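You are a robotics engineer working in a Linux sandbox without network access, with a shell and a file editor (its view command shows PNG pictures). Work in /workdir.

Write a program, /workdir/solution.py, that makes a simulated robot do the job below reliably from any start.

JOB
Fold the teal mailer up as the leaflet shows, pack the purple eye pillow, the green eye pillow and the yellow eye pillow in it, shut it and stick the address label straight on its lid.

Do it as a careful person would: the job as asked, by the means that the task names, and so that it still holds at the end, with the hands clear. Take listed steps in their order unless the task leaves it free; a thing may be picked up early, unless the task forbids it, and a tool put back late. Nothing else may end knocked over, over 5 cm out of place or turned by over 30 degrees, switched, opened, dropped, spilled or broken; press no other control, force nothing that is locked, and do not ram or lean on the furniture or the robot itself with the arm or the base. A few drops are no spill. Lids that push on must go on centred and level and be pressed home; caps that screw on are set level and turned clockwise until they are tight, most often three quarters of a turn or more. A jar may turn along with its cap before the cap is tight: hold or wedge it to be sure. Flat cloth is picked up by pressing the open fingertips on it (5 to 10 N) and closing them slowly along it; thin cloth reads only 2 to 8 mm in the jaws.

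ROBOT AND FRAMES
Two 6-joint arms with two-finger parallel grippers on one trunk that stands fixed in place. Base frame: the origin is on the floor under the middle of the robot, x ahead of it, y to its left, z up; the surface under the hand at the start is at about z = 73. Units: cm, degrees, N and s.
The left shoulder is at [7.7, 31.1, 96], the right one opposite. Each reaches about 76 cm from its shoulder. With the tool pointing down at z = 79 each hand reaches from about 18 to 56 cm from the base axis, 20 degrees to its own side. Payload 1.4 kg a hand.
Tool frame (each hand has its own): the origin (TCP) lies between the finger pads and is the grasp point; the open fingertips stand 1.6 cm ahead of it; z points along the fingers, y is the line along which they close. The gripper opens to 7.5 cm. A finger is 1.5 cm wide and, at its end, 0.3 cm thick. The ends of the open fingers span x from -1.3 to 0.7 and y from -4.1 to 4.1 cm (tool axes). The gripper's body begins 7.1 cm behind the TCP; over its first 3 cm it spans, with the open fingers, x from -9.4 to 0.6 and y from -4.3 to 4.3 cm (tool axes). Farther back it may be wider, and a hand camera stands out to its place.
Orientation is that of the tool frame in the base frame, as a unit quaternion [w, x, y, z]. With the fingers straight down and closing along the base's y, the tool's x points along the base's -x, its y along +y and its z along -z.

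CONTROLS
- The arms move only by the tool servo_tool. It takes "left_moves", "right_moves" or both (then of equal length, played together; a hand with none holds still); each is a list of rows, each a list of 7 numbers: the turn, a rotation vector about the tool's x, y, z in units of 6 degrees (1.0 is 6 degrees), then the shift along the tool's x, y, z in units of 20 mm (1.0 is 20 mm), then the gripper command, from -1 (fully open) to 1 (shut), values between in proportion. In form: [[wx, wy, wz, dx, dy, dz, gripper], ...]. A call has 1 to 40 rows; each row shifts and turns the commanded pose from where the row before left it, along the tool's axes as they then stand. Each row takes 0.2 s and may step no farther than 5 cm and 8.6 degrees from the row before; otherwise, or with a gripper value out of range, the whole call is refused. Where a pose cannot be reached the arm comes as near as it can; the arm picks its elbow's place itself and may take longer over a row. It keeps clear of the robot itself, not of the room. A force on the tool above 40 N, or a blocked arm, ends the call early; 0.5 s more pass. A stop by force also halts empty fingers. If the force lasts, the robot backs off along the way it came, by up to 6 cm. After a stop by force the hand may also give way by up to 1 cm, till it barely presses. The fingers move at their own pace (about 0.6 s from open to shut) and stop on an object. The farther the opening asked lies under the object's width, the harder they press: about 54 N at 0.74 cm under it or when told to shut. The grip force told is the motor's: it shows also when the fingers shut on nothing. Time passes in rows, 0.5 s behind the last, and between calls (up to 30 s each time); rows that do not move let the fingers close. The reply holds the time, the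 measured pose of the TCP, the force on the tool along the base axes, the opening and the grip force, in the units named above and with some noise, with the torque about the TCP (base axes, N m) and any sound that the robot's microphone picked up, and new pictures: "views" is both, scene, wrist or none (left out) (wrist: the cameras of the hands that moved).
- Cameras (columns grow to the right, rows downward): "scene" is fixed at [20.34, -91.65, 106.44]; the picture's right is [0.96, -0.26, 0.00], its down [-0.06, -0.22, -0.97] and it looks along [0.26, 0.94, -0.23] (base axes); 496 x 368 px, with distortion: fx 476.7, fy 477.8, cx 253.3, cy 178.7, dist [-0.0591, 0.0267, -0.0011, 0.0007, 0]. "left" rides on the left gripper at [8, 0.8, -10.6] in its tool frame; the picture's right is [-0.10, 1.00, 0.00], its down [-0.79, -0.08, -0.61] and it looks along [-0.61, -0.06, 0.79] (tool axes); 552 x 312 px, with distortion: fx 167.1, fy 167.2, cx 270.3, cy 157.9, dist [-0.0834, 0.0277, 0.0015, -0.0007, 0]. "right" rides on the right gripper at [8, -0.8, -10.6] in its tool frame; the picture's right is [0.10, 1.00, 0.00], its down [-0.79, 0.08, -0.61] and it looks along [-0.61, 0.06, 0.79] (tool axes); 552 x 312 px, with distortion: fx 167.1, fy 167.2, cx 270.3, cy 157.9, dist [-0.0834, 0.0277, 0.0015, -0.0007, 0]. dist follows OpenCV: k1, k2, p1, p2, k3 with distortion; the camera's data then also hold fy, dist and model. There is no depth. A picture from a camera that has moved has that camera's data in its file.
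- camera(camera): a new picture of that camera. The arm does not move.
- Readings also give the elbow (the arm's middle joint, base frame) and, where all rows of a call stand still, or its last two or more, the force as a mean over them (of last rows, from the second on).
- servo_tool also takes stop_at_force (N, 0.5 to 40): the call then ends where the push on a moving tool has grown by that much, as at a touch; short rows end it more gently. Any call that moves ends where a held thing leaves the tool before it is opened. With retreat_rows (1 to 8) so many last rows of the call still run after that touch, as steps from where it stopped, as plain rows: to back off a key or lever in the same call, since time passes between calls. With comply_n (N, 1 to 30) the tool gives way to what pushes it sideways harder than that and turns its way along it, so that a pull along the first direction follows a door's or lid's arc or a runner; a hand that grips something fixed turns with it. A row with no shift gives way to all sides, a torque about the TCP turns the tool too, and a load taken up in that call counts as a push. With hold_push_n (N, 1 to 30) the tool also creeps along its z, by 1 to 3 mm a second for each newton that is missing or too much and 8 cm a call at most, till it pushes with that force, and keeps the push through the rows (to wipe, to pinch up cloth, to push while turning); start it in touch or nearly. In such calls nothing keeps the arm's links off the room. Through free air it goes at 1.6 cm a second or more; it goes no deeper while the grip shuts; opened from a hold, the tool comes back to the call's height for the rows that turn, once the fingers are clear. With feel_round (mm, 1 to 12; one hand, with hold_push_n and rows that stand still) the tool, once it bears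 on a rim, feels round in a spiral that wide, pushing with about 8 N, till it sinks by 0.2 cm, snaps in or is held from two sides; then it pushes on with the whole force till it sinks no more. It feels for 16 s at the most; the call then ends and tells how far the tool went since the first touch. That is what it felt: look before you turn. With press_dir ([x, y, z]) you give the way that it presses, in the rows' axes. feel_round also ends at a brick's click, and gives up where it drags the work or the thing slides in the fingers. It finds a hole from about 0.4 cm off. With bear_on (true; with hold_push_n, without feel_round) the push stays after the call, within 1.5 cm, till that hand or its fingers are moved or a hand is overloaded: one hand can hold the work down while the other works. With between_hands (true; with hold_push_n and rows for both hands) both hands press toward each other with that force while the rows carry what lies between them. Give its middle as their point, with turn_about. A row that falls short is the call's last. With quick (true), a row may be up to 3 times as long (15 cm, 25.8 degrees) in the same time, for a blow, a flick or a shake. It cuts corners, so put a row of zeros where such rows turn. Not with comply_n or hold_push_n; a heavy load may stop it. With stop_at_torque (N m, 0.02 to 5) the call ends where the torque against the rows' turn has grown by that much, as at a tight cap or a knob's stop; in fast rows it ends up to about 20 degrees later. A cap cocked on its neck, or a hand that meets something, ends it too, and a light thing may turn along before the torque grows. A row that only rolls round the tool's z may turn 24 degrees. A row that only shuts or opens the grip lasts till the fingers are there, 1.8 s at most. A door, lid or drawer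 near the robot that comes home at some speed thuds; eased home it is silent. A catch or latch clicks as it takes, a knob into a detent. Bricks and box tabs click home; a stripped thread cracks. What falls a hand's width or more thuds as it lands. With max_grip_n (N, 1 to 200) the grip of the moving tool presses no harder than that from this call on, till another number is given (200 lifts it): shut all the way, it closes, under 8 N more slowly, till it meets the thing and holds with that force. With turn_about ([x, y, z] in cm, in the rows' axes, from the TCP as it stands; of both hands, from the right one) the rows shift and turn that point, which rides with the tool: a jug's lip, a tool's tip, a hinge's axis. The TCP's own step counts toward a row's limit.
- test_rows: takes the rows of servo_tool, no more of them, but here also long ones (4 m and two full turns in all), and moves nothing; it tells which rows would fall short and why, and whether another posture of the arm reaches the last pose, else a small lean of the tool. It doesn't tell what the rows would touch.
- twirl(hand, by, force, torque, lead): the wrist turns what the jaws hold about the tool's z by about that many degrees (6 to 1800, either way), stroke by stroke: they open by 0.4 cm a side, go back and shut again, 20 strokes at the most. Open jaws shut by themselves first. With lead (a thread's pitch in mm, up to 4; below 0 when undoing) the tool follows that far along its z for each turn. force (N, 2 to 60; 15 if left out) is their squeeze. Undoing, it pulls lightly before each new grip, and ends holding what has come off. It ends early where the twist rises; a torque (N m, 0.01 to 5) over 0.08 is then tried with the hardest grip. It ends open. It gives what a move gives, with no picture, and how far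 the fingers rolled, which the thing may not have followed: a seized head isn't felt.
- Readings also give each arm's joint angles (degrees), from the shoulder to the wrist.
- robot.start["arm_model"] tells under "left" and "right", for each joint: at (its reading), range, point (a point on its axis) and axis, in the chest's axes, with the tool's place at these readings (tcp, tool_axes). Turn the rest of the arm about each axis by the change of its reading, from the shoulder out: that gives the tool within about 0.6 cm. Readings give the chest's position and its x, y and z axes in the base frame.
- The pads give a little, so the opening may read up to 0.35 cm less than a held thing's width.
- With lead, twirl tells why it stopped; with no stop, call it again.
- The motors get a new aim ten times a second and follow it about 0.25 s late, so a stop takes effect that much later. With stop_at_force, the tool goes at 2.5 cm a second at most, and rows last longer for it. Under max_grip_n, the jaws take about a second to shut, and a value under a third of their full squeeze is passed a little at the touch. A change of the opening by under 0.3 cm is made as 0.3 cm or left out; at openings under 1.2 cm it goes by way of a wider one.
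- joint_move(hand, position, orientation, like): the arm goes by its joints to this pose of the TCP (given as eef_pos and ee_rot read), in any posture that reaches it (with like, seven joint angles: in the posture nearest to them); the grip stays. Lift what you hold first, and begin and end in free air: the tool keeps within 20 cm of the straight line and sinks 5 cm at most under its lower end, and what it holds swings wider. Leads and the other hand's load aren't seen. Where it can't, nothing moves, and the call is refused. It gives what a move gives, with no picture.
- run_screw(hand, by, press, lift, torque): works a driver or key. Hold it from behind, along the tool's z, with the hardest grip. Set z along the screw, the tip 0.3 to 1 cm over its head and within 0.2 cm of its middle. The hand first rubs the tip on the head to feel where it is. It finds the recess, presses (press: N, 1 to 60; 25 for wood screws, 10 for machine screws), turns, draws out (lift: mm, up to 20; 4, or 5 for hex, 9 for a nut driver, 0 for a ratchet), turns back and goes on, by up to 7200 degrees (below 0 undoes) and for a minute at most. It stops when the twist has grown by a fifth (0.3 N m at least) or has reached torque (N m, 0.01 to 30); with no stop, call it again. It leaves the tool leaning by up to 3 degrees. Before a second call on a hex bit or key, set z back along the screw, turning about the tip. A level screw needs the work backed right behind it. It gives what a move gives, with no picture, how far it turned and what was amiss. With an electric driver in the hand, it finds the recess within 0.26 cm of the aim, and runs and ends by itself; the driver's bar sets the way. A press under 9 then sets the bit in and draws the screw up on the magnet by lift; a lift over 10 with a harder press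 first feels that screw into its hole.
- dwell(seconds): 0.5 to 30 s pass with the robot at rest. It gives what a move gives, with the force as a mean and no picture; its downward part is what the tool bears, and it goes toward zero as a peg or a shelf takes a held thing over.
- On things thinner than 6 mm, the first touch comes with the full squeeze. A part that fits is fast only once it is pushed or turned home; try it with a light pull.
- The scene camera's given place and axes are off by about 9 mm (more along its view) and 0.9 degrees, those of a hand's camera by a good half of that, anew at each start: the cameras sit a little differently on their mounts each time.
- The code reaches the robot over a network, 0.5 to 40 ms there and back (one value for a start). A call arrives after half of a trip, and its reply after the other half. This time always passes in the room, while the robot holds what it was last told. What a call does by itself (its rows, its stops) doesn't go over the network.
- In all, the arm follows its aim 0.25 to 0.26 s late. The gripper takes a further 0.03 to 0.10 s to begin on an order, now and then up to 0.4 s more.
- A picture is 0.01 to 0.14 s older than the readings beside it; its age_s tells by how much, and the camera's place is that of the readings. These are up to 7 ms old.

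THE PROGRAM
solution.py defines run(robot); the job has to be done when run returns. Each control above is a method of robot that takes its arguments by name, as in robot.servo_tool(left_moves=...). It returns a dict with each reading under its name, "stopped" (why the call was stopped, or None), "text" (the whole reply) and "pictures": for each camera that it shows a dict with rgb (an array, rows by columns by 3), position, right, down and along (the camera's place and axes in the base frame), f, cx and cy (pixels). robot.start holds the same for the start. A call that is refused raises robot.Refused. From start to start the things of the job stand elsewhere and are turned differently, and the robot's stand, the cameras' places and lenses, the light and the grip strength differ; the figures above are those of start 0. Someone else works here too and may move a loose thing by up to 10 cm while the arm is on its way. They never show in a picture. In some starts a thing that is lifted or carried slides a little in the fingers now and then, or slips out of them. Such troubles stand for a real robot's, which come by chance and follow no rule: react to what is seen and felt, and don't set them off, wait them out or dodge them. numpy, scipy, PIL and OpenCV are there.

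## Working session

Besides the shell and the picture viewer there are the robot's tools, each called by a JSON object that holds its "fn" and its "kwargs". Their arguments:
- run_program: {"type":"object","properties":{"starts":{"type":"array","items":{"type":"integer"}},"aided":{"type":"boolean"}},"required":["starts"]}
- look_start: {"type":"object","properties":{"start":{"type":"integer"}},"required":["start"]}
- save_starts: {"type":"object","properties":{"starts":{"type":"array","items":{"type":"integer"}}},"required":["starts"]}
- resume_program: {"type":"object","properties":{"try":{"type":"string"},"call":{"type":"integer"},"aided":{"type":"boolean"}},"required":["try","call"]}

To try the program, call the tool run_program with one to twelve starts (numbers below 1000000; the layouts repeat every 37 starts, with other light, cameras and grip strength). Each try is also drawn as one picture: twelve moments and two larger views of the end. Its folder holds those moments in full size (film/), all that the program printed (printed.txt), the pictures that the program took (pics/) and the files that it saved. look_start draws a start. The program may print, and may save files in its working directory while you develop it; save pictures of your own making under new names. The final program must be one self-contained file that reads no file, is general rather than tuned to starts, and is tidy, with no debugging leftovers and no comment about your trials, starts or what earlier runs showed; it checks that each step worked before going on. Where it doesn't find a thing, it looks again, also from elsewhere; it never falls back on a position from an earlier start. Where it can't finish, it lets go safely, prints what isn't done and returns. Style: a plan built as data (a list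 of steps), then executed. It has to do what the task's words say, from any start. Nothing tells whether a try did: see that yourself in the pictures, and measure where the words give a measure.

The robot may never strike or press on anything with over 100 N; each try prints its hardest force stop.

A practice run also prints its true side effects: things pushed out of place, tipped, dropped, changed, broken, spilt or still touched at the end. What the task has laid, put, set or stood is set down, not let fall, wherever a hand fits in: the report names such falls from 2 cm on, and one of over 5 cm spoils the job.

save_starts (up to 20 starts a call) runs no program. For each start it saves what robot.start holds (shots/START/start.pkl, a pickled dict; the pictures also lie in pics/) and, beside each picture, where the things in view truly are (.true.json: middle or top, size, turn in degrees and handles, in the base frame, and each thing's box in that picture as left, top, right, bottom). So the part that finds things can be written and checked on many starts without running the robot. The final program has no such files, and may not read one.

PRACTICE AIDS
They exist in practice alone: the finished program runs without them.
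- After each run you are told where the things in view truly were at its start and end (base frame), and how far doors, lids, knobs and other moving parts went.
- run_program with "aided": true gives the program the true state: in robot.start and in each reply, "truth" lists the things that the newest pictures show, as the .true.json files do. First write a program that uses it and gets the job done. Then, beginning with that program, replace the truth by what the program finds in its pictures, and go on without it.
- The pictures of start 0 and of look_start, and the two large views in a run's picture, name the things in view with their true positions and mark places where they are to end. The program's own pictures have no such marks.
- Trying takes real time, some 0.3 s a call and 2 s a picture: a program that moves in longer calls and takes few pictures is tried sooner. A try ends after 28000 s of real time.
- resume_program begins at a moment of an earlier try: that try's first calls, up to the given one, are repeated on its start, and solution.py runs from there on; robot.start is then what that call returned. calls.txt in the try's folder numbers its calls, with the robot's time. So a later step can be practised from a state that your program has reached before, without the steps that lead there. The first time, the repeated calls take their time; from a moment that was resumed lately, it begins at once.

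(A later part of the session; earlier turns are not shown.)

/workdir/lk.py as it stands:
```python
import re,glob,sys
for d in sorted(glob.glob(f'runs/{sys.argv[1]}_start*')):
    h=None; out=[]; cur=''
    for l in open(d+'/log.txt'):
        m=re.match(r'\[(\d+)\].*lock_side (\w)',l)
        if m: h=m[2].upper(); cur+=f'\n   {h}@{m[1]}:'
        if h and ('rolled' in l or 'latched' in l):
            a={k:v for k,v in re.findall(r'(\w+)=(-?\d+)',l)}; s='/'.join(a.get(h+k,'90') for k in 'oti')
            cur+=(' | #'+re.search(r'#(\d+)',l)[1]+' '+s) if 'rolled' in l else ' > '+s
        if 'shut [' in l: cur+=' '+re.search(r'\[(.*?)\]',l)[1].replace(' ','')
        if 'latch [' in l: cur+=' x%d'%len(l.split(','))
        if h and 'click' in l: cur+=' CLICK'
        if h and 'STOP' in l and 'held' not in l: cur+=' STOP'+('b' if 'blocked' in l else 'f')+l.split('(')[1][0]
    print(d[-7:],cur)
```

```bash
cd /workdir; cat src/1_geometry.py src/2_arms.py dev.py
```

```text
"""Fold the teal mailer, pack the three eye pillows in it, shut it and label it.

The flat mailer first serves as a calibration pattern for the arms and cameras. From then on a hinged model of the
card is fitted to the pictures after each step. Lengths are in cm, angles in degrees and forces in N.
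"""
import collections
import contextlib
import copy
import itertools
import re

import cv2
import numpy as np
from scipy.optimize import minimize
from scipy.spatial import cKDTree
from scipy.spatial.transform import Rotation

TABLE = 73.0
LEFT, RIGHT = HANDS = 'left', 'right'
SIDE = {LEFT: 1, RIGHT: -1}
OTHER = {LEFT: RIGHT, RIGHT: LEFT}
EX, EY, EZ = np.eye(3)
ZERO = np.zeros(3)
DOWN = np.diag([-1., 1, -1])


class Trouble(Exception):
    """A step did not work."""


# ---------------------------------------------------------------- geometry

def vec(*values):
    return np.array(values, float)


def sind(a):
    return np.sin(np.radians(a))


def cosd(a):
    return np.cos(np.radians(a))


def norm(v):
    return np.linalg.norm(v, axis=-1)


def unit(v):
    v = np.asarray(v, float)
    return v / (norm(v)[..., None] + 1e-12)


def wrap(a, period=360):
    return (a + period / 2) % period - period / 2


def ramp(x, *pairs):
    """The polyline through x0, y0, x1, y1, ... at x."""
    return np.interp(x, pairs[::2], pairs[1::2])


def from_rotvec(v):
    return Rotation.from_rotvec(np.array(v, float)).as_matrix()


def to_rotvec(R):
    return Rotation.from_matrix(R).as_rotvec()


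def rot(axis, degrees):
    return from_rotvec(np.multiply.outer(np.radians(degrees), unit(axis)))


def flip(R):
    return np.swapaxes(R, -1, -2)


def apply(R, v):
    return (R @ np.asarray(v, float)[..., None])[..., 0]


def frame(z, x=None, y=None):
    """The orientation with this z axis whose x (or y) axis lies nearest to the one given."""
    z = unit(z)
    y = unit(np.cross(z, x) if y is None else y - z * (y @ z))
    return np.column_stack([np.cross(y, z), y, z])


def tip(y=0., x=-.3):
    """A point at the end of the fingers, in the tool frame."""
    return vec(x, y, 1.55)


class Way:
    """A waypoint: the tool point `at` is at p, with orientation R and opening o, exerting force F and torque T."""

    def __init__(self, p, R, o=None, at=ZERO, F=ZERO, T=ZERO, joint=False):
        self.p, self.R, self.o, self.at, self.F, self.T, self.joint = p, R, o, at, F, T, joint

    def point(self, at=ZERO):
        return self.p + self.R @ (at - self.at)

    def but(self, shift=ZERO, **changes):
        way = copy.copy(self)
        way.__dict__.update({'p': self.p + shift, 'joint': False, **changes})
        return way

    def slack(self, shift=ZERO, **changes):
        return self.but(shift, **{'F': ZERO, 'T': ZERO, **changes})

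    def turned(self, about, R):
        return self.but(p=about + R @ (self.p - about), R=R @ self.R)


class Block:
    """An obstacle, to be passed at a distance of `room`."""

    def __init__(self, centre, yaw, size, room=1.):
        self.centre, self.yaw, self.half, self.room = vec(*centre), yaw, vec(*size) / 2, room
        self.R = rot(EZ, yaw)

    def distance(self, points):
        d = np.abs((points - self.centre) @ self.R) - self.half
        return norm(np.maximum(d, 0)) + np.minimum(d.max(-1), 0)


# ---------------------------------------------------------------- the arms

STIFFNESS = vec(80, 80, 80, 10, 10, 10)
PLAY = vec(.22, .32, .3, .28, .3, .25)
RANGE = vec((-148, 173), (-88, 118), (22, 175), (-88, 88), (2, 178), (-118, 118))
UPPER, FORE, LINK, WRIST = 26.4, vec(-6, 0, 24.5), 7.39, vec(4.4, 0, 16.63)
FINGER, PALM, MOTOR, CAMERA, JOINT, FOREARM, UPPER_ARM = range(7)
# Spread of the errors of joint zeros, tool shift and turn, shoulder shift and turn, and joint scales.
ERROR_SPREAD = np.repeat([3, .1, .3, .7, .6, .8], [6, 3, 3, 3, 3, 6])


def hand_balls(opening, side):
    """Balls (x, y, z, radius, part) that fill the hand, in the tool frame."""
    balls = []
    for z, back, thick in ((1.3, -.9, .35), (0, -1.6, .6), (-1.5, -2.6, 1), (-3, -4, 1.4), (-4.5, -5.6, 1.9),
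                           (-6, -7.6, 2.4)):
        r = max(thick / 2, .3)
        balls += [(x, k * (opening + thick) / 2, z, r, FINGER)
                  for k in (-1, 1) for x in np.linspace(back + r, .6 - r, max(2, int((.6 - back) / 1.2)))]
    balls += [(x, y, -8.6, 1.6, PALM) for x in (-7.9, -5.5, -3.3, -.9) for y in (-3.3, -1.1, 1.1, 3.3)]
    balls += [(-4.4, 0, z, 3, MOTOR) for z in (-12, -14.5, -17, -19)]
    balls += [(x, 0, -11, 1, CAMERA) for x in (0, 2, 4, 6)] + [(8.5, .8 * side, -11.2, 1.8, CAMERA)]
    return np.array(balls)


class Arm:
    """Kinematics of one arm, both as its motors read it and as it truly stands."""

    def __init__(self, chest, hand):
        self.side = SIDE[hand]
        self.base = vec(*chest) + vec(6, 30 * self.side, 0)
        self.errors, self.offset, self.load = np.zeros(len(ERROR_SPREAD)), ZERO, np.zeros((0, 5))

    def chain(self, q):
        """Tool place and orientation as read, and a point on and the direction of each joint's axis."""
        q, k = np.moveaxis(q, -1, 0), self.side
        R1 = rot(EZ, -k * q[0])
        R2, R3, R4 = (R1 @ rot(EY, a) for a in np.cumsum(q[1:4], 0))
        R = R4 @ rot(EX, k * (90 - q[4])) @ rot(EZ, -k * q[5])
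        P2 = self.base + 2 * R1[..., 0]
        P3 = P2 + UPPER * R2[..., 2]
        P4 = P3 + R3 @ FORE
        P5 = P4 + LINK * R4[..., 2]
        points = np.stack([P2 * 0 + self.base, P2, P3, P4, P5, P5], -2)
        axes = np.stack([-k * R1[..., 2], R1[..., 1], R1[..., 1], R1[..., 1], -k * R4[..., 0], -k * R[..., 2]], -2)
        return P5 + R @ WRIST, R, points, axes

    def inverse(self, p, R):
        """The joint angles at which the tool is read at this pose."""
        C, k, fore = p - R @ WRIST - self.base, self.side, norm(FORE)
        yaw = np.degrees(np.arctan2(C[..., 1], C[..., 0]))
        M = rot(EZ, -yaw) @ R
        pitch = np.degrees(np.arctan2(M[..., 0, 2], M[..., 2, 2]) + np.pi / 4) % 360 - 45
        r, z = norm(C[..., :2]) - 2 - LINK * sind(pitch), C[..., 2] - LINK * cosd(pitch)
        bend = np.arccos(np.clip((r * r + z * z - UPPER ** 2 - fore ** 2) / (2 * UPPER * fore), -1, 1))
        q2 = np.degrees(np.arctan2(r, z) - np.arctan2(fore * np.sin(bend), UPPER + fore * np.cos(bend)))
        q3 = np.degrees(bend - np.arctan2(FORE[0], FORE[2]))
        q5 = 90 + k * np.degrees(np.arcsin(np.clip(M[..., 1, 2], -1, 1)))
        q6 = -k * np.degrees(np.arctan2(M[..., 1, 0], M[..., 1, 1]))
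        return np.stack([-k * yaw, q2, q3, pitch - q2 - q3, q5, q6], -1)

    def true(self, q, errors=None):
        """Where the tool truly is at these joint readings."""
        e, offset = (self.errors, self.offset) if errors is None else (errors, ZERO)
        p, R = self.chain(q + e[:6] + e[18:] * (q - vec(30, 40, 95, 40, 90, 0)) / 57)[:2]
        lean, foot = from_rotvec(np.radians(e[15:18])), self.base - 4.1 * EZ
        R = lean @ R
        return foot + offset + e[12:15] + (p - foot) @ lean.T + R @ e[6:9], R @ from_rotvec(np.radians(e[9:12]))

    def solve(self, p, R):
        """The joint readings at which the tool truly has this pose."""
        aim_p, aim_R = p, R
        for _ in range(5):
            q = self.inverse(aim_p, aim_R)
            got_p, got_R = self.true(q)
            aim_p, aim_R = aim_p + p - got_p, R @ flip(got_R) @ aim_R
        return q

    def nearest(self, p, R, at=ZERO):
        """As solve, but within the joints' ranges: the tool point `at` keeps its place and the orientation gives."""
        q, low, high = self.solve(p, R), RANGE[:, 0] + 2.5, RANGE[:, 1] - 2.5
        if ((q >= low) & (q <= high)).all():
            return q
        for _ in range(12):
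            q = np.clip(q, low, high)
            (got_p, got_R), (points, axes) = self.true(q), self.chain(q)[2:]
            place = got_p + got_R @ at
            miss = np.concatenate([p + R @ at - place, 2 * to_rotvec(R @ flip(got_R))], -1)
            J = np.concatenate([np.cross(axes, place[..., None, :] - points), 2 * axes], -1)
            free = np.ones(q.shape, bool)
            for _ in range(3):
                K = J * free[..., None]
                step = np.linalg.solve(K @ flip(K) + .02 * np.eye(6), K @ miss[..., None])[..., 0]
                free &= ~((q <= low) & (step < 0) | (q >= high) & (step > 0))
            q = q + np.clip(np.degrees(step) * free, -15, 15)
        return np.clip(q, low, high)

    def joints(self, way):
        return self.nearest(way.point(), way.R, way.at)

    def miss(self, q, way):
        """By how many cm and degrees the tool misses a waypoint."""
        p, R = self.true(q)
        return norm(way.p - p - R @ way.at), np.degrees(norm(to_rotvec(way.R @ R.T)))

    @staticmethod
    def margin(q):
        return np.minimum(q - RANGE[:, 0], RANGE[:, 1] - q).min(-1)

    def sag(self, q, way, share):
        """How far the soft joints must be commanded beyond q to exert that share of a waypoint's load."""
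        p, R, points, axes = self.chain(q)
        levers = np.cross(axes, (p + R @ way.at)[..., None, :] - points) / 100
        return np.degrees((levers @ way.F + axes @ way.T) * share / STIFFNESS)

    def balls(self, q, opening):
        """Centres, radii and parts of balls that fill the arm."""
        p, R = self.true(q)
        points, axes = (np.moveaxis(a, -2, 0)[..., None, :] for a in self.chain(q)[2:])
        hand, t = np.r_[hand_balls(opening, self.side), self.load], np.linspace(0, 1, 8)[:, None]
        along = unit(points[3] - points[2])
        knee = points[2] + along * 1.4 + np.cross(along, axes[2]) * 5.8
        centres = [p[..., None, :] + hand[:, :3] @ flip(R), points[4] + self.side * 5.45 * axes[4], points[3],
                   knee + (points[3] - knee) * t, points[1] + (points[2] - points[1]) * t]
        return (np.concatenate(centres, -2), np.r_[hand[:, 3], 3.4, 4, [3.3] * 8, [3.8] * 8],
                np.r_[hand[:, 4], JOINT, JOINT, [FOREARM] * 8, [UPPER_ARM] * 8])


def clearance(balls, other=None, card=None, blocks=None, fingers=False):
    """Room to spare at each posture, by obstacle. The fingers may touch the card unless `fingers` is set."""
    C, r, part = balls
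    room = {'table': np.where(part > FINGER, C[..., 2] - 1.2, 999) - TABLE,
            'shelf': np.hypot(np.maximum(C[..., 0] - 16.5, 0), np.maximum(C[..., 2] - 83.4, 0)) - 1.8,
            'shoulder': norm(np.maximum(np.abs(np.abs(C) - vec(8, 30, 90)) - vec(7, 5, 9), 0)) - 1.2}
    room['shelf'][..., part >= FOREARM] = room['shoulder'][..., part >= JOINT] = 99
    if other is not None:
        room['arm'] = (norm(C[..., None, :] - other[0]) - other[1]).min(-1) - 2.2
    if card is not None:
        room['card'] = np.where(fingers | (part > FINGER), card.query(C)[0] - .5, 99)
    for name, block in (blocks or {}).items():
        room[name] = block.distance(C) - block.room
    return {name: (d - r).min(-1) for name, d in room.items()}


class Driver:
    """Leads the arms through waypoints, allowing for their calibration, softness and friction."""

    def __init__(self, robot):
        self.robot, self.last, self.clicks, self.adrift = robot, robot.start, 0, set()
        self.arm = {h: Arm(robot.start['chest position'], h) for h in HANDS}
        self.command, self.way, self.aim, self.lead, self.trim = {}, {}, {}, {}, {}
        for h in HANDS:
            self.restart(h, self.opening(h))

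    def reading(self, h):
        return vec(*self.last[h + '_eef_pos']), Rotation.from_quat(np.roll(self.last[h + '_ee_rot'], -1)).as_matrix()

    def q(self, h):
        return self.arm[h].inverse(*self.reading(h))

    def pose(self, h):
        return self.arm[h].true(self.q(h))

    def point(self, h, at):
        p, R = self.pose(h)
        return p + R @ at

    def opening(self, h):
        return self.last[h + '_opening']

    def force(self, h):
        return vec(*self.last[h + '_ft_force'])

    def balls(self, h):
        return self.arm[h].balls(self.q(h), self.opening(h))

    def restart(self, h, opening):
        """Go on from where the arm is."""
        self.command[h], self.aim[h], self.way[h] = self.reading(h), self.q(h), Way(*self.pose(h), opening)
        self.lead[h], self.trim[h] = np.zeros(6), np.zeros(6)

    def recalibrate(self, h, errors):
        self.arm[h].errors = errors
        self.way[h] = Way(*self.arm[h].true(self.aim[h]), self.way[h].o)

    def set_offset(self, h, offset):
        self.way[h], self.arm[h].offset = self.way[h].but(offset - self.arm[h].offset), offset

    def heard(self, reply):
        self.last = reply
        self.clicks += reply['text'].count('click')
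        return reply

    def wait(self, seconds):
        self.heard(self.robot.dwell(seconds=seconds))

    def leg(self, h, end, q_end, rows):
        """The poses to command, row by row, on the way to the next waypoint."""
        arm, start, t = self.arm[h], self.way[h], np.arange(1, rows + 1)[:, None] / rows
        if end.joint:
            Q, self.trim[h] = self.aim[h] + (q_end - self.aim[h]) * t, np.zeros(6)
        else:
            R = start.R @ from_rotvec(to_rotvec(start.R.T @ end.R) * t)
            Q = arm.nearest(start.point(end.at) * (1 - t) + end.p * t - R @ end.at, R, end.at)
        lead = []
        for step in np.diff(Q, axis=0, prepend=[self.aim[h]]):
            self.lead[h] = np.clip(self.lead[h] + 1.5 * step, -PLAY, PLAY)
            lead.append(self.lead[h])
        self.way[h], self.aim[h] = end, q_end
        places, turns = arm.chain(Q + lead + self.trim[h] + arm.sag(Q, start, 1 - t) + arm.sag(Q, end, t))[:2]
        return [(p, R, end.o) for p, R in zip(places, turns)]

    def goals(self, ways, speed, turn):
        ends = {h: [self.arm[h].joints(w) for w in ws] for h, ws in ways.items()}
        for h, ws in ways.items():
            if any((self.arm[h].miss(q, w) > vec(1.5, 25)).any() for q, w in zip(ends[h], ws)):
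                raise Trouble(f'the {h} hand cannot reach')
        goals = {h: [] for h in ways}
        for i in range(len(next(iter(ways.values())))):
            seconds = .2
            for h, ws in ways.items():
                a, b = self.way[h], ws[i]
                seconds = max(seconds, np.abs(ends[h][i] - self.aim[h]).max() / max(turn, 40), norm(b.F - a.F) / 20,
                              norm(b.p - a.point(b.at)) / speed, np.degrees(norm(to_rotvec(a.R.T @ b.R))) / turn)
            for h, ws in ways.items():
                end = ws[i].but(o=self.way[h].o if ws[i].o is None else ws[i].o, joint=ws[i].joint)
                goals[h] += self.leg(h, end, ends[h][i], int(np.ceil(seconds * 5 - 1e-3)))
        return goals

    def rows(self, goals):
        """The servo rows that lead through these commanded poses, and the goal that each row serves."""
        rows, now, serves = {h: [] for h in goals}, dict(self.command), []
        for i in range(len(next(iter(goals.values())))):
            steps = {h: (g[i][0] - now[h][0], to_rotvec(now[h][1].T @ g[i][1])) for h, g in goals.items()}
            n = int(max(max(norm(d) / 4.8, np.degrees(norm(w)) / 8.4) for d, w in steps.values())) + 1
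            serves += [i] * n
            for h, (d, w) in steps.items():
                grip = np.clip(1 - goals[h][i][2] / 3.75, -1, 1)
                rows[h] += [np.r_[np.degrees(w) / 6 / n, d @ now[h][1] @ from_rotvec(w * j / n) / n / 2, grip].tolist()
                            for j in range(n)]
                now[h] = goals[h][i][:2]
        return rows, serves

    def move(self, ways, speed=10, turn=35, hold=0, grip=None):
        """Move one hand, or both together, through a waypoint or a list of them."""
        ways = {h: w if isinstance(w, list) else [w] for h, w in ways.items()}
        goals = {h: g + g[-1:] * hold for h, g in self.goals(ways, speed, turn).items()}
        for _ in range(6):
            stop, done = self.play(goals, {'max_grip_n': grip} if grip else {})
            if not stop:
                self.command.update({h: g[-1][:2] for h, g in goals.items()})
                return self.synchronise(*self.adrift)
            if 'held thing' not in stop:
                break
            # Card that slides through the fingers on purpose ends the call too: play the remaining rows.
            goals = {h: g[done:] for h, g in goals.items()}
            self.command.update({h: g[0][:2] for h, g in goals.items()})
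            self.synchronise(*HANDS)
        self.wait(1)
        for h in HANDS:
            self.restart(h, self.way[h].o)
        self.synchronise(*HANDS)
        raise Trouble(stop)

    def play(self, goals, options):
        """Gives the reason, if the rows were cut short, and the goal at which that was."""
        rows, serves = self.rows(goals)
        for first in range(0, len(serves), 40):
            part = {h + '_moves': r[first:first + 40] for h, r in rows.items()}
            reply = self.heard(self.robot.servo_tool(**part, **options))
            stop = reply['stopped'] or ('a pose is out of reach' if 'out of reach' in reply['text'] else '')
            if stop:
                row = re.search(r'row (\d+)', stop)
                return stop, serves[min(first + int(row[1]) - 1 if row else first, len(serves) - 1)]
        return None, None

    def synchronise(self, *hands):
        """Rows are steps from the commanded pose, which is unknown after a stop: give that pose outright."""
        for h in hands:
            p, R = self.command[h]
            try:
                self.heard(self.robot.joint_move(hand=h, position=p.tolist(), like=self.last[h + '_joint angles'],
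                                                 orientation=np.roll(Rotation.from_matrix(R).as_quat(), 1).tolist()))
                self.adrift.discard(h)
            except self.robot.Refused:
                self.adrift.add(h)

    def settle(self, h, tolerance=.15):
        """Trim away what the hand has come to rest off its waypoint."""
        way = self.way[h]
        for _ in range(3):
            miss, twist = self.arm[h].miss(self.q(h), Way(*self.arm[h].true(self.aim[h])))
            if miss < tolerance and twist < 6 * tolerance:
                break
            self.trim[h] = self.trim[h] + self.aim[h] - self.q(h)
            self.move({h: way.but()})


"""Development wrapper: logging, truth comparison, resuming."""
import sys,pickle,glob,time,traceback,os
sys.path.insert(0,'/workdir')
import prog
from prog import *
np.set_printoptions(precision=1,suppress=True,linewidth=200)
TRUE={'front':'front wall','back':'back wall','lid':'lid','tuck':'tuck flap'}
for w in HANDS: TRUE.update({f'{w} front ear':w+' front ear',f'{w} back ear':w+' back ear',f'{w} outer':w+' outer wall',f'{w} top':w+' wall top',f'{w} inner':w+' inner wall',f'{w} wing':w+' lid wing'})
def short(n): return n if ' ' not in n else n[0].upper()+''.join(w[0] for w in n.split()[1:])
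def log(*a):
    with open('log.txt','a') as f: print(*[round(x,2) if isinstance(x,float) else x for x in a],file=f)
class Proxy:
    loud=30
    def __init__(s,robot,n=0): s.r=robot; s.start=robot.start; s.Refused=robot.Refused; s.n=n; s.truth={}; s.pillows=[]; s.pics=0; s.clock=robot.start['clock']; s.said=set(); s.was={}
    def __getattr__(s,name):
        def call(**k):
            s.n+=1; r=getattr(s.r,name)(**k); s.clock=r.get('clock',s.clock); s.pics+=len(r.get('pictures') or ()) if name=='camera' else 0
            if name=='camera':
                T=r.get('truth') or []; T=T['things'] if isinstance(T,dict) else T
                s.truth.update({t['name'].replace('teal mailer ',''):t for t in T}); s.pillows=[t for t in T if t['name']=='eye pillow']
                for t in T:
                    if t['name'] in('address label','foam insert') and 'centre' in t:
                        if norm(vec(*t['centre'])-s.was.setdefault(t['name'],t['centre']))>.5: log('    MOVED',t['name'],s.was[t['name']],t['centre']); s.was[t['name']]=t['centre']
            if r.get('stopped'): log('    STOP',r['stopped'][:70],'of',len(k.get('left_moves') or k.get('right_moves') or ()))
            for h in HANDS:
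                if name=='servo_tool' and h+'_moves' in k and norm(vec(*r[h+'_ft_force']))>s.loud: log(f'    force[{s.n}]',h,vec(*r[h+'_ft_force']).round())
            for l in r['text'].split('\n'):
                if any(w in l for w in('leant','click','thud','crack','out of reach','fell short','struck')) and l not in s.said: log('    !!',l[:130]); s.said.add(l)
            return r
        return call
class Dev(Job):
    gauge=None; extra=True
    @property
    def P(s): return s.driver.robot
    def true_place(s):
        m=s.P.truth.get('teal mailer')
        if m and s.gauge:
            e,t=s.gauge; return np.r_[e[:2]+(rot(EZ,e[2]-t[2])@vec(*(vec(*m['centre'][:2])-t[:2]),0))[:2],wrap(m['yaw']+90+e[2]-t[2])]
    def to_mine(s,p):
        e,t=s.gauge; return vec(*e[:2],0)+rot(EZ,e[2]-t[2])@(vec(*p)-vec(*t[:2],0))
    def survey(s):
        super().survey(); m=s.P.truth.get('teal mailer')
        if m: s.gauge=s.card.place(),vec(*m['centre'][:2],m['yaw']+90)
        log('   card',s.card.place(),'true',s.gauge and s.gauge[1],{n:(*b.centre[:2].round().astype(int).tolist(),round(b.yaw)) for n,b in s.blocks.items()})
    def choose_sites(s): super().choose_sites(); log('   sites',{k:v.tolist() for k,v in s.sites.items()})
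    def views(s,*cams): s.P.truth={}; s.seen=super().views(*cams); return s.seen
    def look(s,*hands,aim=None,**k):
        before,unsure,rivals=s.card,dict(s.unsure),s.rivals; t0=time.process_time(); ok=super().look(*hands,aim=aim,**k); T=s.P.truth; tp=s.true_place(); f=prog.LAST[0]
        ang={n:T[k]['now'] for n,k in TRUE.items() if k in T}
        txt=' '.join(f'{short(n)}={ang[n]:.0f}'+(f'({s.card.angle[n]:.0f})' if abs(ang[n]-s.card.angle[n])>3.5 else '') if n in ang else f'{short(n)}=?{s.card.angle[n]:.0f}' for n in NAMES[1:] if (abs(ang[n])>3 or abs(s.card.angle[n])>3 if n in ang else not T and abs(s.card.angle[n])>3) and not(n in ang and 'top' in n or n in ang and abs(ang[n]-90)<6 and abs(s.card.angle[n]-90)<6 and n in TRAY and s.card.angle[n.split()[0]+' outer' if ' ' in n else 'left outer']>80))
        tilt=T.get('teal mailer',{}).get('tilt',0)
        log(f'   look#{s.P.pics-len(s.seen)}',''.join(h[0] for h in hands),'' if ok else 'UNSEEN',f'{f.matched}/{f.missed}',s.card.place(),'err' if tp is not None else '',(s.card.place()-tp) if tp is not None else '',f'tilt {tilt}' if tilt>1 else '',txt,('off '+str(s.arm[aim].offset)) if aim and norm(s.arm[aim].offset)>.25 else '')
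        pickle.dump(dict(card=before,rivals=rivals,unsure=unsure,after=s.card,views=[pack(v) for v in s.seen],fitted=[(v.p,v.R) for v in f.views],true=(tp,ang)),open(f'look{s.P.pics-len(s.seen):03d}.pkl','wb'))
        return ok
    def note(s,tag,*hands,cams=(SCENE,)):
        """extra pictures and the true state, without the program learning from them"""
        s.P.truth={}; n=s.P.pics
        for c in cams: s.eyes.shoot(c)
        T=s.P.truth; log(f'   note#{n}',tag,s.true_place(),T.get('teal mailer',{}).get('tilt'),' '.join(f'{short(n)}={T[k]["now"]:.0f}' for n,k in TRUE.items() if k in T and abs(T[k]['now'])>3 and not(n in TRAY and abs(T[k]['now']-90)<(3 if 'ear' in n or 'left' in n else 0.0))))
        for h in hands: w=s.way[h]; log('      ',h,'err',s.driver.point(h,w.at)-w.p,'rot',np.degrees(to_rotvec(s.driver.pose(h)[1]@w.R.T)),'o',s.driver.opening(h),'F',vec(*s.driver.last[h+'_ft_force']).round(),*(('q',s.driver.q(h).round()) if Arm.margin(s.driver.q(h))<10 else ()))
    def trace(s,step,*args,cams=(SCENE,RIGHT),skip=0):
        move=s.driver.move; n=[0]
        def traced(ways,*a,**k):
            move(ways,*a,**k); n[0]+=1
            if n[0]>skip: s.note(f'{step} {n[0]}',*ways,cams=cams)
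        s.driver.move=traced
        try: getattr(s,step)(*args)
        except Trouble as e: log('  TROUBLE',e)
        finally: del s.driver.move
    def gap(s,h,e):
        o=super().gap(h,e); s.gaps.append(o); return o
    def hold_down(s,*a):
        super().hold_down(*a); w=s.way[RIGHT]; log('   pin err',s.driver.point(RIGHT,w.at)-w.p)
    def pinch_up(s,h,way,*a):
        ok=super().pinch_up(h,way,*a); log('   pinch',ok,s.gaps); s.gaps=[]; return ok
    def route(s,h,goal,opening):
        v=super().route(h,goal,opening)
        if prog.LAST[1]>.3: log('   route short',prog.LAST[1])
        return v
    def see_pillow(s,c):
        ok=super().see_pillow(c); b=s.blocks[c]; t=min(s.P.pillows,key=lambda t:norm(s.to_mine(t['centre'])-b.centre),default=None) if s.gauge else None
        log(f'   pillow#{s.P.pics-1}',c,ok,b.centre,round(b.yaw),*(('err',b.centre-s.to_mine(t['centre']),round(wrap(b.yaw-t['yaw']-90,180)),'tilt',t['tilt']) if t else ())); return ok
    def see_label(s):
        ok=super().see_label(); b=s.blocks['label']; t=s.P.truth.get('address label')
        log(f'   label#{s.P.pics-1}',ok,b.centre,round(b.yaw),*(('err',b.centre-s.to_mine(t['centre']),round(wrap(b.yaw-t['yaw']-90,180))) if t and s.gauge else ())); return ok
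    def carry_pillow(s,c,way,goal): ok=super().carry_pillow(c,way,goal); log('   carried',c,way.p,'->',goal.p,ok,s.gaps); s.gaps=[]; return ok
    def shut_side(s,h):
        s.note('rolled',h,cams=(SCENE,h)); s.gaps=[]
        try: super().shut_side(h)
        finally: log('   shut',s.gaps); s.gaps=[]
    def latch_side(s,h):
        super().latch_side(h); log('   latch',s.gaps); s.gaps=[]; s.note('latched',h,cams=(SCENE,h))
    def see_hold(s):
        h=s.held[RIGHT]; ok=super().see_hold(); log(f'   hold#{s.P.pics-1}',bool(ok),vec(*h),'->',vec(*s.held[RIGHT]),'label',{k:v for k,v in s.P.truth.get('address label',{}).items() if k in('yaw','tilt')}); return ok
    def check_label(s):
        try: super().check_label()
        finally:
            t,f=s.P.truth.get('address label'),prog.LAST[2]; o=on_lid(s.card,0)
            log(f'   LABEL#{s.P.pics-1}',f and((f.centre-o)@s.card.axes(),f.yaw),'true',t and s.gauge and((s.to_mine(t['centre'])-o)@s.card.axes(),round(wrap(t['yaw']+90+s.gauge[0][2]-s.gauge[1][2]-s.card.yaw,180),1),t['tilt'],t['foot_top_z']))
    def drag(s,c): log('   drag',c); super().drag(c)
def pack(v):
    v=copy.copy(v); v.rgb=np.float16(v.rgb); v.coarse=None; return v
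def unpack(v):
    v=copy.copy(v); v.rgb=np.float32(v.rgb); return v
def find_label(*a,f=prog.find_label): prog.LAST[2]=f(*a); return prog.LAST[2]
prog.find_label=find_label
prog.LAST=[None,0,None]; _track=prog.track
def track(*a): prog.LAST[0]=_track(*a); return prog.LAST[0]
prog.track=track
def dump(job,where):
    P=job.driver.robot; keep=job.driver.last; job.driver.robot=None; job.seen=None; job.driver.last={k:v for k,v in keep.items() if k not in('pictures','truth')}
    pickle.dump((job.__dict__,where),open(f'state{P.n:04d}.pkl','wb')); job.driver.robot=P; job.driver.last=keep
def play(robot,resume=None,until=None,cls=Dev,attempts=None,then=None):
    where=(0,0); t0=time.time()
    if resume:
        d,n=resume; job=cls.__new__(cls); job.__dict__,where=pickle.load(open(glob.glob(f'/workdir/runs/{d}/state{n:04d}.pkl')[0],'rb')); job.driver.robot=Proxy(robot,n)
    else: job=cls(Proxy(robot))
    job.gaps=[]; P=job.driver.robot; job.driver.__dict__.setdefault('adrift',set()); job.__dict__.setdefault('rivals',[]); job.__dict__.setdefault('clicks_before',{})
    if resume: job.driver.last=robot.start if 'left_eef_pos' in robot.start else job.driver.last
    if then: return then(job)
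    for i,(name,steps,after,done) in enumerate(PLAN):
        if i<where[0]: continue
        if until is not None and i>until: break
        for attempt in range(attempts or ATTEMPTS):
            j=0
            try:
                if attempt: log('  RECOVER'); job.recover()
                if attempt and done and getattr(job,done[0])(*done[1:]): log('  done already'); break
                for j,(step,*args) in enumerate(steps+after):
                    if not attempt and (i,j)<where: continue
                    dump(job,(i,j)); log(f'[{P.n}] t={P.clock:.0f} {i}.{j}',step,*[a for a in args if isinstance(a,str)]); job.gaps=[]; P.said=set()
                    getattr(job,step)(*args)
                    if job.gaps: log('   gaps',job.gaps)
                break
            except (Trouble,robot.Refused) as e:
                log('  TROUBLE',e,job.gaps); job.extra and job.note('trouble',cams=(SCENE,*HANDS))
                if j>=len(steps): job.recover(); break
            except Exception: log(traceback.format_exc()); print('crash',name); return
        else: print('gave up:',name); log('GAVE UP',round(time.time()-t0),'s real'); return
    dump(job,(i,0)); job.extra and job.note('end',cams=(SCENE,)); log(f'[{P.n}] END t={P.clock:.0f}',round(time.time()-t0),'s real')
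```

```bash
cd /workdir; sed -n 1,60p src/3_card.py; python3 lk.py 106 | head -60; ls runs | tail -15
```

```text
# ---------------------------------------------------------------- the mailer

def card_panels():
    """Parent, a point of the crease, the direction away from it and the outline of each panel of the flat card.

    The origin is the middle of the base; u runs from its front to its back and v to the left.
    """
    def mirrored(half):
        return half + [(u, -v) for u, v in half[::-1]]

    panels = {'base': (None, None, None, mirrored([(-6.65, 10.8), (6.65, 10.8)])),
              'front': ('base', (-6.65, 0), (-1, 0), mirrored([(-6.65, 10.45), (-13.12, 10.45)])),
              'back': ('base', (6.65, 0), (1, 0), mirrored([(6.65, 10.45), (13.16, 10.45)])),
              'lid': ('back', (13.16, 0), (1, 0), mirrored([(13.16, 9.7), (26.1, 9.7)])),
              'tuck': ('lid', (26.1, 0), (1, 0), mirrored([(26.1, 9.3), (30.3, 9.1), (31.28, 8.67), (31.88, 7.6)]))}
    ear = [(6.9, 10.5), (6.9, 16.1), (7.3, 16.52), (11.3, 16.52), (12.78, 14.1), (12.92, 10.5)]
    wing = [(13.3, 9.7), (14.3, 11.88), (16.5, 13.82), (18.7, 15.04), (23.3, 15.04), (25.2, 9.7)]
    for h, k in SIDE.items():
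        for name, parent, v, outline in (
                ('front ear', 'front', 10.5, [(-u, v) for u, v in ear]), ('back ear', 'back', 10.5, ear),
                ('outer', 'base', 10.8, [(-6.7, 10.8), (-6.7, 17.33), (6.7, 17.33), (6.7, 10.8)]),
                ('top', f'{h} outer', 17.33, [(-6.43, 17.33), (-6.43, 18.01), (6.43, 18.01), (6.43, 17.33)]),
                ('inner', f'{h} top', 18.01, [(-6.43, 18.01), (-6.18, 24.27), (6.18, 24.27), (6.43, 18.01)]),
                ('wing', 'lid', 9.7, wing)):
            panels[f'{h} {name}'] = parent, (0, k * v), (0, k), [(u, k * v) for u, v in outline]
    return panels


def outline_samples():
    """Points along the panels' edges: their panel, place, outward direction and the crease that they lie on."""
    samples = []
    for i, (name, (_, _, _, outline)) in enumerate(PANELS.items()):
        outline = vec(*outline)
        for a, b in zip(outline, np.roll(outline, -1, 0)):
            length, along = norm(b - a), unit(b - a)
            out = vec(along[1], -along[0]) * np.sign((a - outline.mean(0)) @ vec(along[1], -along[0]))
            on = [j for j, (other, (parent, point, away, _)) in enumerate(PANELS.items())
                  if parent and name in (parent, other) and abs(out @ away) > .99 and abs((a - point) @ away) < .2]
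            for t in np.linspace(.4, length - .4, int(length / .7)) if length > 1.2 else ():
                u, v = a + t * along
                notch_or_tab = u < -13 and abs(v) < 1.4 or abs(v) > 24 and 2.1 < abs(u) < 5
                if not notch_or_tab:
                    samples.append((i, (u, v, 0), (*out, 0), on[0] if on else -1))
    return [np.array(column) for column in zip(*samples)]


def panel_grid(outline):
    outline = np.float32(outline)
    us, vs = (np.linspace(a, b, int((b - a) / .7) + 2) for a, b in zip(outline.min(0), outline.max(0)))
    return vec(*[(u, v, 0) for u in us for v in vs if cv2.pointPolygonTest(outline, (float(u), float(v)), True) > -.1])


def ancestors(name):
    return [name] + ancestors(PANELS[name][0]) if name else []


PANELS = card_panels()
NAMES = list(PANELS)
CORNERS = vec(*[[(*o[min(i, len(o) - 1)], 0) for i in range(8)] for *_, o in PANELS.values()])
CARRIES = np.array([[hinge in ancestors(name) for hinge in NAMES] for name in NAMES])
start40 
   R@246: | #86 90/59/83 x2 > 90/70/110 | #92 88/43/108 CLICK x2 > 90/84/96
   L@312: | #100 90/99/35 x2 > 90/70/105 | #108 90/70/80 x2 > 90/67/90 | #114 90/73/83 STOPbl STOPfr
start41 
   R@249: | #91 90/99/38 x2 > 90/69/110 | #97 90/-6/124 x2 > 90/70/110 | #105 88/52/101 STOPfl CLICK
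   L@346: | #111 90/100/38 CLICK x2 > 90/90/90
start44 
   R@315: | #118 90/72/68 x2 > 90/69/109 | #124 88/57/94 x2 > 90/69/110 | #130 88/56/96 x2 > 90/69/110
   R@431: | #150 75/42/76 x2 > 75/40/80 | #158 83/-5/128 x2 > 86/-4/132 | #166 88/-3/137 x2 > 89/90/141
start46 
   R@292: | #105 90/99/41 CLICK x2 > 90/91/89
   L@331: | #113 90/99/46 x2 > 90/69/110 | #119 90/70/83 x2 > 90/69/110 | #125 90/69/83 x2 > 90/69/110
   L@426: | #139 90/70/79 x2 > 90/64/90 | #145 90/69/83 x2 > 90/69/109 | #151 90/69/83 x2 > 90/69/110
   L@512: | #165 90/66/86 CLICK x2 > 90/90/90
start47 
   R@250: | #91 90/99/42 STOPfl | #95 90/70/108 CLICK x3 > 90/91/90
   L@310: | #103 90/99/38 x2 > 90/69/109 | #109 90/68/84 STOPfl | #113 90/72/90 x4 > 90/69/109
start48 
   R@263: | #97 90/99/37 CLICK x2 > 90/92/89
   L@307: | #105 90/100/39 STOPfl | #109 90/64/86 CLICK x4 > 90/90/90
start50 
   R@257: | #92 26/114/10 x2 > 23/112/13 | #100 72/99/4 x2 > 72/94/11 | #106 85/8/122 x2 > 87/-6/137
   R@354: | #126 41/45/78 x2 > 39/40/84 | #134 12/41/105 x2 > 20/36/91 | #140 14/46/111 x2 > 21/35/90
   R@451: | #160 17/48/112 x2 > 14/40/100 | #166 14/42/103 x2 > 19/33/88 | #172 15/42/103 x2 > 20/34/88
start53 
start54 
   R@262: | #95 90/99/46 x2 > 90/69/110 | #101 88/71/85 x2 > 90/69/110 | #107 88/70/84 x2 > 90/71/109
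start57 
start60 
   R@314: | #117 90/99/41 CLICK x2 > 90/91/90
   L@353: | #125 90/15/8 x2 > 90/17/8 | #133 90/21/4 x2 > 90/22/11 | #139 90/24/90 x2 > 90/25/10
   L@431: | #153 90/24/90 x2 > 90/25/10 | #161 90/100/36 CLICK x2 > 90/94/87
start63 
   R@263: | #95 90/99/44 x2 > 90/69/110 STOPfr
   R@342: | #121 90/60/89 x2 > 90/70/110 | #127 90/63/88 CLICK x2 > 90/91/90
   L@405: | #135 90/47/90 x2 > 90/31/90 | #143 90/99/42 x2 > 90/79/90 | #149 90/70/84 STOPbl
106_start57
106_start60
106_start63
107_start54
108_start54
109_start54
110_start54
111_start50
112_start60
113_start50
114_start60
115_start50
116_start50
117_start60
118_start50
```

```bash
cd /workdir; cat Y.py; cat runs/118_start50/log.txt; sed -n 60,123p src/3_card.py
```

```text
import sys; sys.path.insert(0,'/workdir')
from dev import *
def st(job,h,tag):
    job.P.truth={}; n=job.P.pics; job.eyes.shoot(SCENE); T=job.P.truth
    if f'{h} inner wall' not in T or f'{h} wall top' not in T: job.eyes.shoot(h)
    a=[T.get(f'{h} {n}',{}).get('now') for n in('outer wall','wall top','inner wall')]; w=job.way[h]; A=job.card.axes(); g=OTHER[h]
    tab=-(6.53*cosd(a[0])+.68*cosd(a[0]+a[1])+6.6*cosd(sum(a))) if None not in a else None
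    log(f' #{n}',tag,*a,'tab',tab and float(tab),'b/f',*[T.get(n,{}).get('now') for n in('back wall','front wall')],'o',job.driver.opening(h),'g',job.driver.last[h+'_grip_force'],'F',(job.driver.force(h)@A).round(),'e',(job.driver.point(h,w.at)-w.p)@A,'oth',(job.driver.force(g)@A).round())
def sl(s,tag):
    s.P.truth={}; s.eyes.shoot(SCENE); s.eyes.shoot(RIGHT); T=s.P.truth; w=s.way[LEFT]; A=s.card.axes()
    log('  ',tag,'b/f',*[T.get(n,{}).get('now') for n in('back wall','front wall')],'tip',((s.driver.point(LEFT,tip())-s.card.centre)@A).round(2).tolist(),'F',(s.driver.force(LEFT)@A).round(),'o',s.driver.opening(LEFT),s.true_place())
def exp(job,h):
    s=job; s.clear_wing(h); s.approach(h, lambda: hover(under_side(s.card, h, 25.7), 9)); held=s.way[LEFT]; sl(s,'start')
    for z in (0,.2,.4,.6): s.move(LEFT,held.slack(z*EZ),hold=1); sl(s,f'slack {z}')
    s.move(LEFT,held,hold=1); sl(s,'press')
    for a in (6,12):
        s.move(LEFT,held.slack().turned(held.p+s.card.towards(-1.9,0,2.3),rot(s.card.towards(0,-1),a)),hold=1); sl(s,f'pitch {a}')
    s.move(LEFT,s.way[LEFT].but(F=-13*EZ),hold=1); sl(s,'press')
    s.move(LEFT,held,hold=1); sl(s,'back')
    s.move(LEFT,held.turned(held.p,rot(s.card.towards(0,1),10)),hold=1); sl(s,'upright')
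    s.move(LEFT,held.turned(held.p,rot(s.card.towards(0,1),20)),hold=1); sl(s,'upright')
    s.move(LEFT,held,hold=1); sl(s,'back')
def run(robot):
    play(robot,resume=RES,then=lambda job:exp(job,HAND))
SKIP=6
   look#0 r  220/25 [39.4  0.5  3.1] err [-0.1  0.1  0.6]  front=87(83) back=92 Lfe=88 Lbe=88 Lw=12 
   start b/f 92.0 86.9 tip [0.98, 10.48, 0.28] F [-3.  0. 16.] o 0.22 [39.5  0.5  2.5]
   slack 0 b/f 91.9 86.8 tip [1.78, 10.37, 0.72] F [-1.  0.  2.] o 0.22 [39.7  0.4  2.5]
   slack 0.2 b/f 91.9 86.8 tip [1.73, 10.46, 0.73] F [-1.  0.  0.] o 0.22 [39.6  0.5  1.5]
   slack 0.4 b/f 91.9 86.8 tip [1.49, 10.48, 0.8] F [ 0. -0.  0.] o 0.22 [39.5  0.7  2.5]
   slack 0.6 b/f 91.9 86.8 tip [1.51, 10.52, 0.97] F [-0.  0.  0.] o 0.22 [39.4  0.7  2.5]
   press b/f 91.9 86.7 tip [0.87, 10.57, 0.32] F [-2.  1. 15.] o 0.22 [39.1  0.7  1.5]
   pitch 6 b/f 92.0 87.1 tip [1.28, 10.41, 1.11] F [-5.  2. 12.] o 0.22 [39.1  0.6  1.5]
   pitch 12 b/f 92.0 87.1 tip [1.29, 10.28, 1.81] F [-9.  6. 20.] o 0.23 [39.1  0.4  0.5]
    force[287] left [-7.  5. 33.]
   press b/f 92.0 87.1 tip [0.93, 10.35, 1.0] F [-7.  5. 33.] o 0.23 [39.2  0.4  0.5]
   back b/f 91.7 86.6 tip [1.02, 10.45, 0.32] F [-2.  2. 12.] o 0.22 [39.2  0.5  1.5]
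   upright b/f 91.5 84.4 tip [0.84, 10.54, 0.34] F [-2. -0. 12.] o 0.22 [39.2  0.5  1.5]
   upright b/f 91.5 83.0 tip [0.83, 10.56, 0.64] F [-3.  1. 13.] o 0.22 [39.3  0.5  1.5]
   back b/f 91.9 86.5 tip [0.91, 10.42, 0.37] F [ 4. -1. 10.] o 0.23 [39.4  0.6  2.5]
CARRIES = np.array([[hinge in ancestors(name) for hinge in NAMES] for name in NAMES])
GRIDS = {name: panel_grid(panel[3]) for name, panel in PANELS.items()}
EDGE_PANEL, EDGE_POINT, EDGE_OUT, EDGE_CREASE = outline_samples()


def crease(angle, length, rest=0):
    """The moment, in N cm, that holds a crease of this length at this angle."""
    return length / 42 * np.clip(angle - rest, 0, .33 * angle + 10.7)


class Card:
    """The mailer's place on the table and the angle of each crease."""

    def __init__(self, x, y, yaw):
        self.centre, self.yaw = vec(x, y, TABLE), yaw
        self.angle = dict.fromkeys(PANELS, 0.)

    def copy(self, place=None, angles=()):
        card = Card(*(place if place is not None else self.place()))
        card.angle = {**self.angle, **dict(angles)}
        return card

    def place(self):
        return vec(*self.centre[:2], self.yaw)

    def axes(self):
        return rot(EZ, self.yaw)

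    def towards(self, u, v, z=0):
        return vec(u * cosd(self.yaw) - v * sind(self.yaw), u * sind(self.yaw) + v * cosd(self.yaw), z)

    def at(self, u, v, z=0):
        return self.centre + self.towards(u, v, z)

    def ori(self, tilt=0, lean=0, roll=0):
        """Fingers down, with the wrist tilted along u and leaning along v, and all that turned by roll."""
        return rot(EZ, self.yaw + roll) @ rot(EX, -lean) @ rot(EY, tilt) @ DOWN

    def frames(self, angles=()):
        """For each panel the rotation and shift that take the flat card's coordinates to the base frame."""
        angle, frames = {**self.angle, **dict(angles)}, {'base': (self.axes(), self.centre + .15 * EZ)}
        for name, (parent, point, away, _) in list(PANELS.items())[1:]:
            (R, t), turn, point = frames[parent], rot((away[1], -away[0], 0), angle[name]), vec(*point, 0)
            frames[name] = R @ turn, t + R @ (point - turn @ point)
        return frames

    def on(self, name, u, v, w=0, angles=()):
        R, t = self.frames(angles)[name]
        return t + R @ vec(u, v, w)

    def corners(self):
        R, t = (np.array(a) for a in zip(*self.frames().values()))
        return t[:, None] + CORNERS @ flip(R)

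    def cloud(self):
        return np.vstack([t + GRIDS[name] @ R.T for name, (R, t) in self.frames().items()])

    def raised(self):
        """A search tree of the points that stand off the table, or None."""
        points = self.cloud()
        points = points[points[:, 2] > TABLE + .8]
        return cKDTree(points) if len(points) else None
```

```bash
cd /workdir; cat runs/116_start50/log.txt | cut -c1-200 | head -40; for s in 40 41 44 46 47 48 50 54 60 63; do echo $s $(grep -h "note#.*rolled" runs/106_start$s/log.txt | head -1 | grep -o "front=[0-9]* back=[0-9]*"); done
```

```text
   look#0 r  220/25 [39.4  0.5  3.1] err [-0.1  0.1  0.6]  front=87(83) back=92 Lfe=88 Lbe=88 Lw=12 
   note#2 rolled [40.1  1.2  5.5] 0 back=91 Ro=90 Rt=65 Ri=44 Rw=-7
       right err [1.8 0.8 2.6] rot [ 3.  -4.8 -0.1] o 3.22 F [-1. -2.  8.]
 #4 7 90.3 63.4 115.4 tab 0.75 b/f 91.3 None o 0.88 g 30.9 F [2. 1. 3.] e [1.6 0.6 1.8] oth [-1.  1. 15.]
   shut [0.88, 0.88]
 #5 8 89.2 59.2 102.9 tab 2.6 b/f 91.3 None o 1.4 g 1.5 F [1. 1. 3.] e [1.5 0.8 1.7] oth [-2.  1. 15.]
 #6 9 89.0 59.1 102.9 tab 2.61 b/f 84.3 None o 1.42 g 2.0 F [0. 1. 2.] e [1.5 0.7 1.7] oth [ 1. -0. 14.]
 #7 10 89.6 59.4 111.3 tab 1.65 b/f 84.2 None o 1.4 g 2.0 F [1. 2. 2.] e [0.7 0.5 1. ] oth [ 1.  0. 15.]
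 #8 11 90.3 62.0 117.7 tab 0.64 b/f 84.2 None o 0.85 g 58.5 F [1. 3. 2.] e [0.6 0.3 0.9] oth [-0.  0. 14.]
 #9 12 90.3 62.1 117.6 tab 0.64 b/f 84.2 None o 0.83 g 58.8 F [-7. -1. 24.] e [0.4 0.3 0.9] oth [ 2.  1. 12.]
 #10 13 90.3 62.0 117.7 tab 0.64 b/f 84.1 None o 0.88 g 14.1 F [-2.  1. 17.] e [0.4 0.3 0.4] oth [ 0.  1. 15.]
 #11 14 90.3 69.0 111.0 tab 0.64 b/f 84.0 None o 1.48 g 4.8 F [ 0. -0. 11.] e [-0.  -0.  -0.2] oth [-0.  2. 14.]
 #12 15 90.0 62.2 113.7 tab 1.07 b/f 83.8 None o 1.4 g 0.9 F [ 0.  2. -2.] e [0.  0.3 0.2] oth [-0.  1. 16.]
 #13 16 90.2 63.3 116.5 tab 0.63 b/f 83.8 None o 0.85 g 59.3 F [2. 3. 0.] e [-0.1  0.2  0.2] oth [-0.  1. 15.]
 #14 17 90.2 63.6 116.2 tab 0.63 b/f 83.8 None o 0.83 g 58.7 F [-3.  1. 19.] e [-0.3  0.1  0.2] oth [ 1. -0. 12.]
 #15 18 90.2 63.9 115.9 tab 0.63 b/f 83.8 None o 0.9 g 10.3 F [-2.  1. 14.] e [-0.3  0.1 -0.1] oth [-0.  2. 15.]
 #16 19 90.3 69.6 105.0 tab 1.26 b/f 83.7 83.5 o 1.42 g 1.1 F [-2. -0. 14.] e [-0.3  0.4 -0.2] oth [ 0.  1. 15.]
 #17 20 89.7 64.5 109.2 tab 1.34 b/f 83.6 83.6 o 1.42 g 0.2 F [3. 3. 0.] e [-0.2  0.5 -0. ] oth [-2. -0. 16.]
 #18 21 90.1 65.7 114.2 tab 0.63 b/f 83.6 None o 0.85 g 46.9 F [1. 1. 0.] e [-0.3  0.3 -0.1] oth [-0.  1. 15.]
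 #19 22 90.1 65.6 114.2 tab 0.64 b/f 83.6 None o 0.85 g 46.3 F [-3.  1. 20.] e [-0.7  0.  -0.2] oth [ 1.  1. 12.]
 #20 23 90.1 66.0 113.9 tab 0.63 b/f 83.6 None o 0.88 g 14.5 F [-3.  1. 18.] e [-0.6  0.1 -0.3] oth [ 1.  0. 13.]
 #21 24 89.6 66.8 107.4 tab 1.29 b/f 83.6 None o 1.39 g 0.1 F [-1.  3. 10.] e [-0.5  0.3 -0.1] oth [ 0.  0. 16.]
 #22 25 89.8 63.1 111.1 tab 1.27 b/f 83.6 None o 1.4 g 0.7 F [ 0.  1. -1.] e [-0.3  0.3  0.1] oth [-1.  2. 16.]
 #23 26 90.2 64.3 115.5 tab 0.64 b/f 83.6 None o 0.85 g 59.9 F [ 1.  3. -0.] e [-0.4  0.2  0. ] oth [ 0.  2. 16.]
 #24 27 90.1 64.6 115.2 tab 0.64 b/f 83.6 None o 0.85 g 58.8 F [-6.  2. 23.] e [-0.7 -0.  -0. ] oth [ 1.  1. 11.]
 #25 28 90.0 68.7 111.3 tab 0.63 b/f 83.6 83.6 o 0.92 g 10.6 F [-2.  2. 16.] e [-0.6  0.  -0.3] oth [ 0.  1. 15.]
 #26 29 89.6 70.8 104.0 tab 1.24 b/f 83.6 83.6 o 1.4 g 0.1 F [-2.  1. 13.] e [-0.5  0.2 -0.2] oth [-1. -0. 14.]
 #27 30 89.6 65.7 108.2 tab 1.32 b/f 83.6 83.6 o 1.42 g 1.1 F [ 1.  1. -2.] e [-0.3  0.3 -0.2] oth [-1.  2. 17.]
 #28 31 90.0 67.1 112.9 tab 0.63 b/f 83.6 None o 0.85 g 59.0 F [1. 4. 1.] e [-0.3  0.1 -0.2] oth [-1.  1. 16.]
 #29 32 90.0 67.3 112.7 tab 0.63 b/f 83.6 None o 0.85 g 59.2 F [-4.  3. 22.] e [-0.6 -0.  -0.2] oth [ 1.  1. 12.]
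 #30 33 90.0 68.0 112.0 tab 0.63 b/f 83.6 None o 0.88 g 15.0 F [-3.  2. 21.] e [-0.6  0.  -0.3] oth [ 0.  0. 14.]
 #31 34 89.4 72.9 100.1 tab 1.45 b/f 83.6 None o 1.48 g 4.3 F [-3.  2. 15.] e [-0.5  0.2 -0.2] oth [-0.  1. 14.]
 #32 35 89.4 72.8 100.2 tab 1.45 b/f 83.7 None o 1.48 g 4.9 F [-1.  1. 14.] e [-0.5  0.2 -0.2] oth [-1.  2. 14.]
   latch [0.85, 0.83, 0.85, 0.83, 0.85, 0.85, 0.85, 0.85, 0.85, 0.85]
   note#33 latched [39.9  1.   4.5] 0 back=84 Ro=89 Rt=73 Ri=100
       right err [-0.5  0.2 -0.2] rot [0.6 0.2 1.3] o 1.48 F [-1.  1. 14.]
40
41
44
46
47
48
50
54
60
63
```

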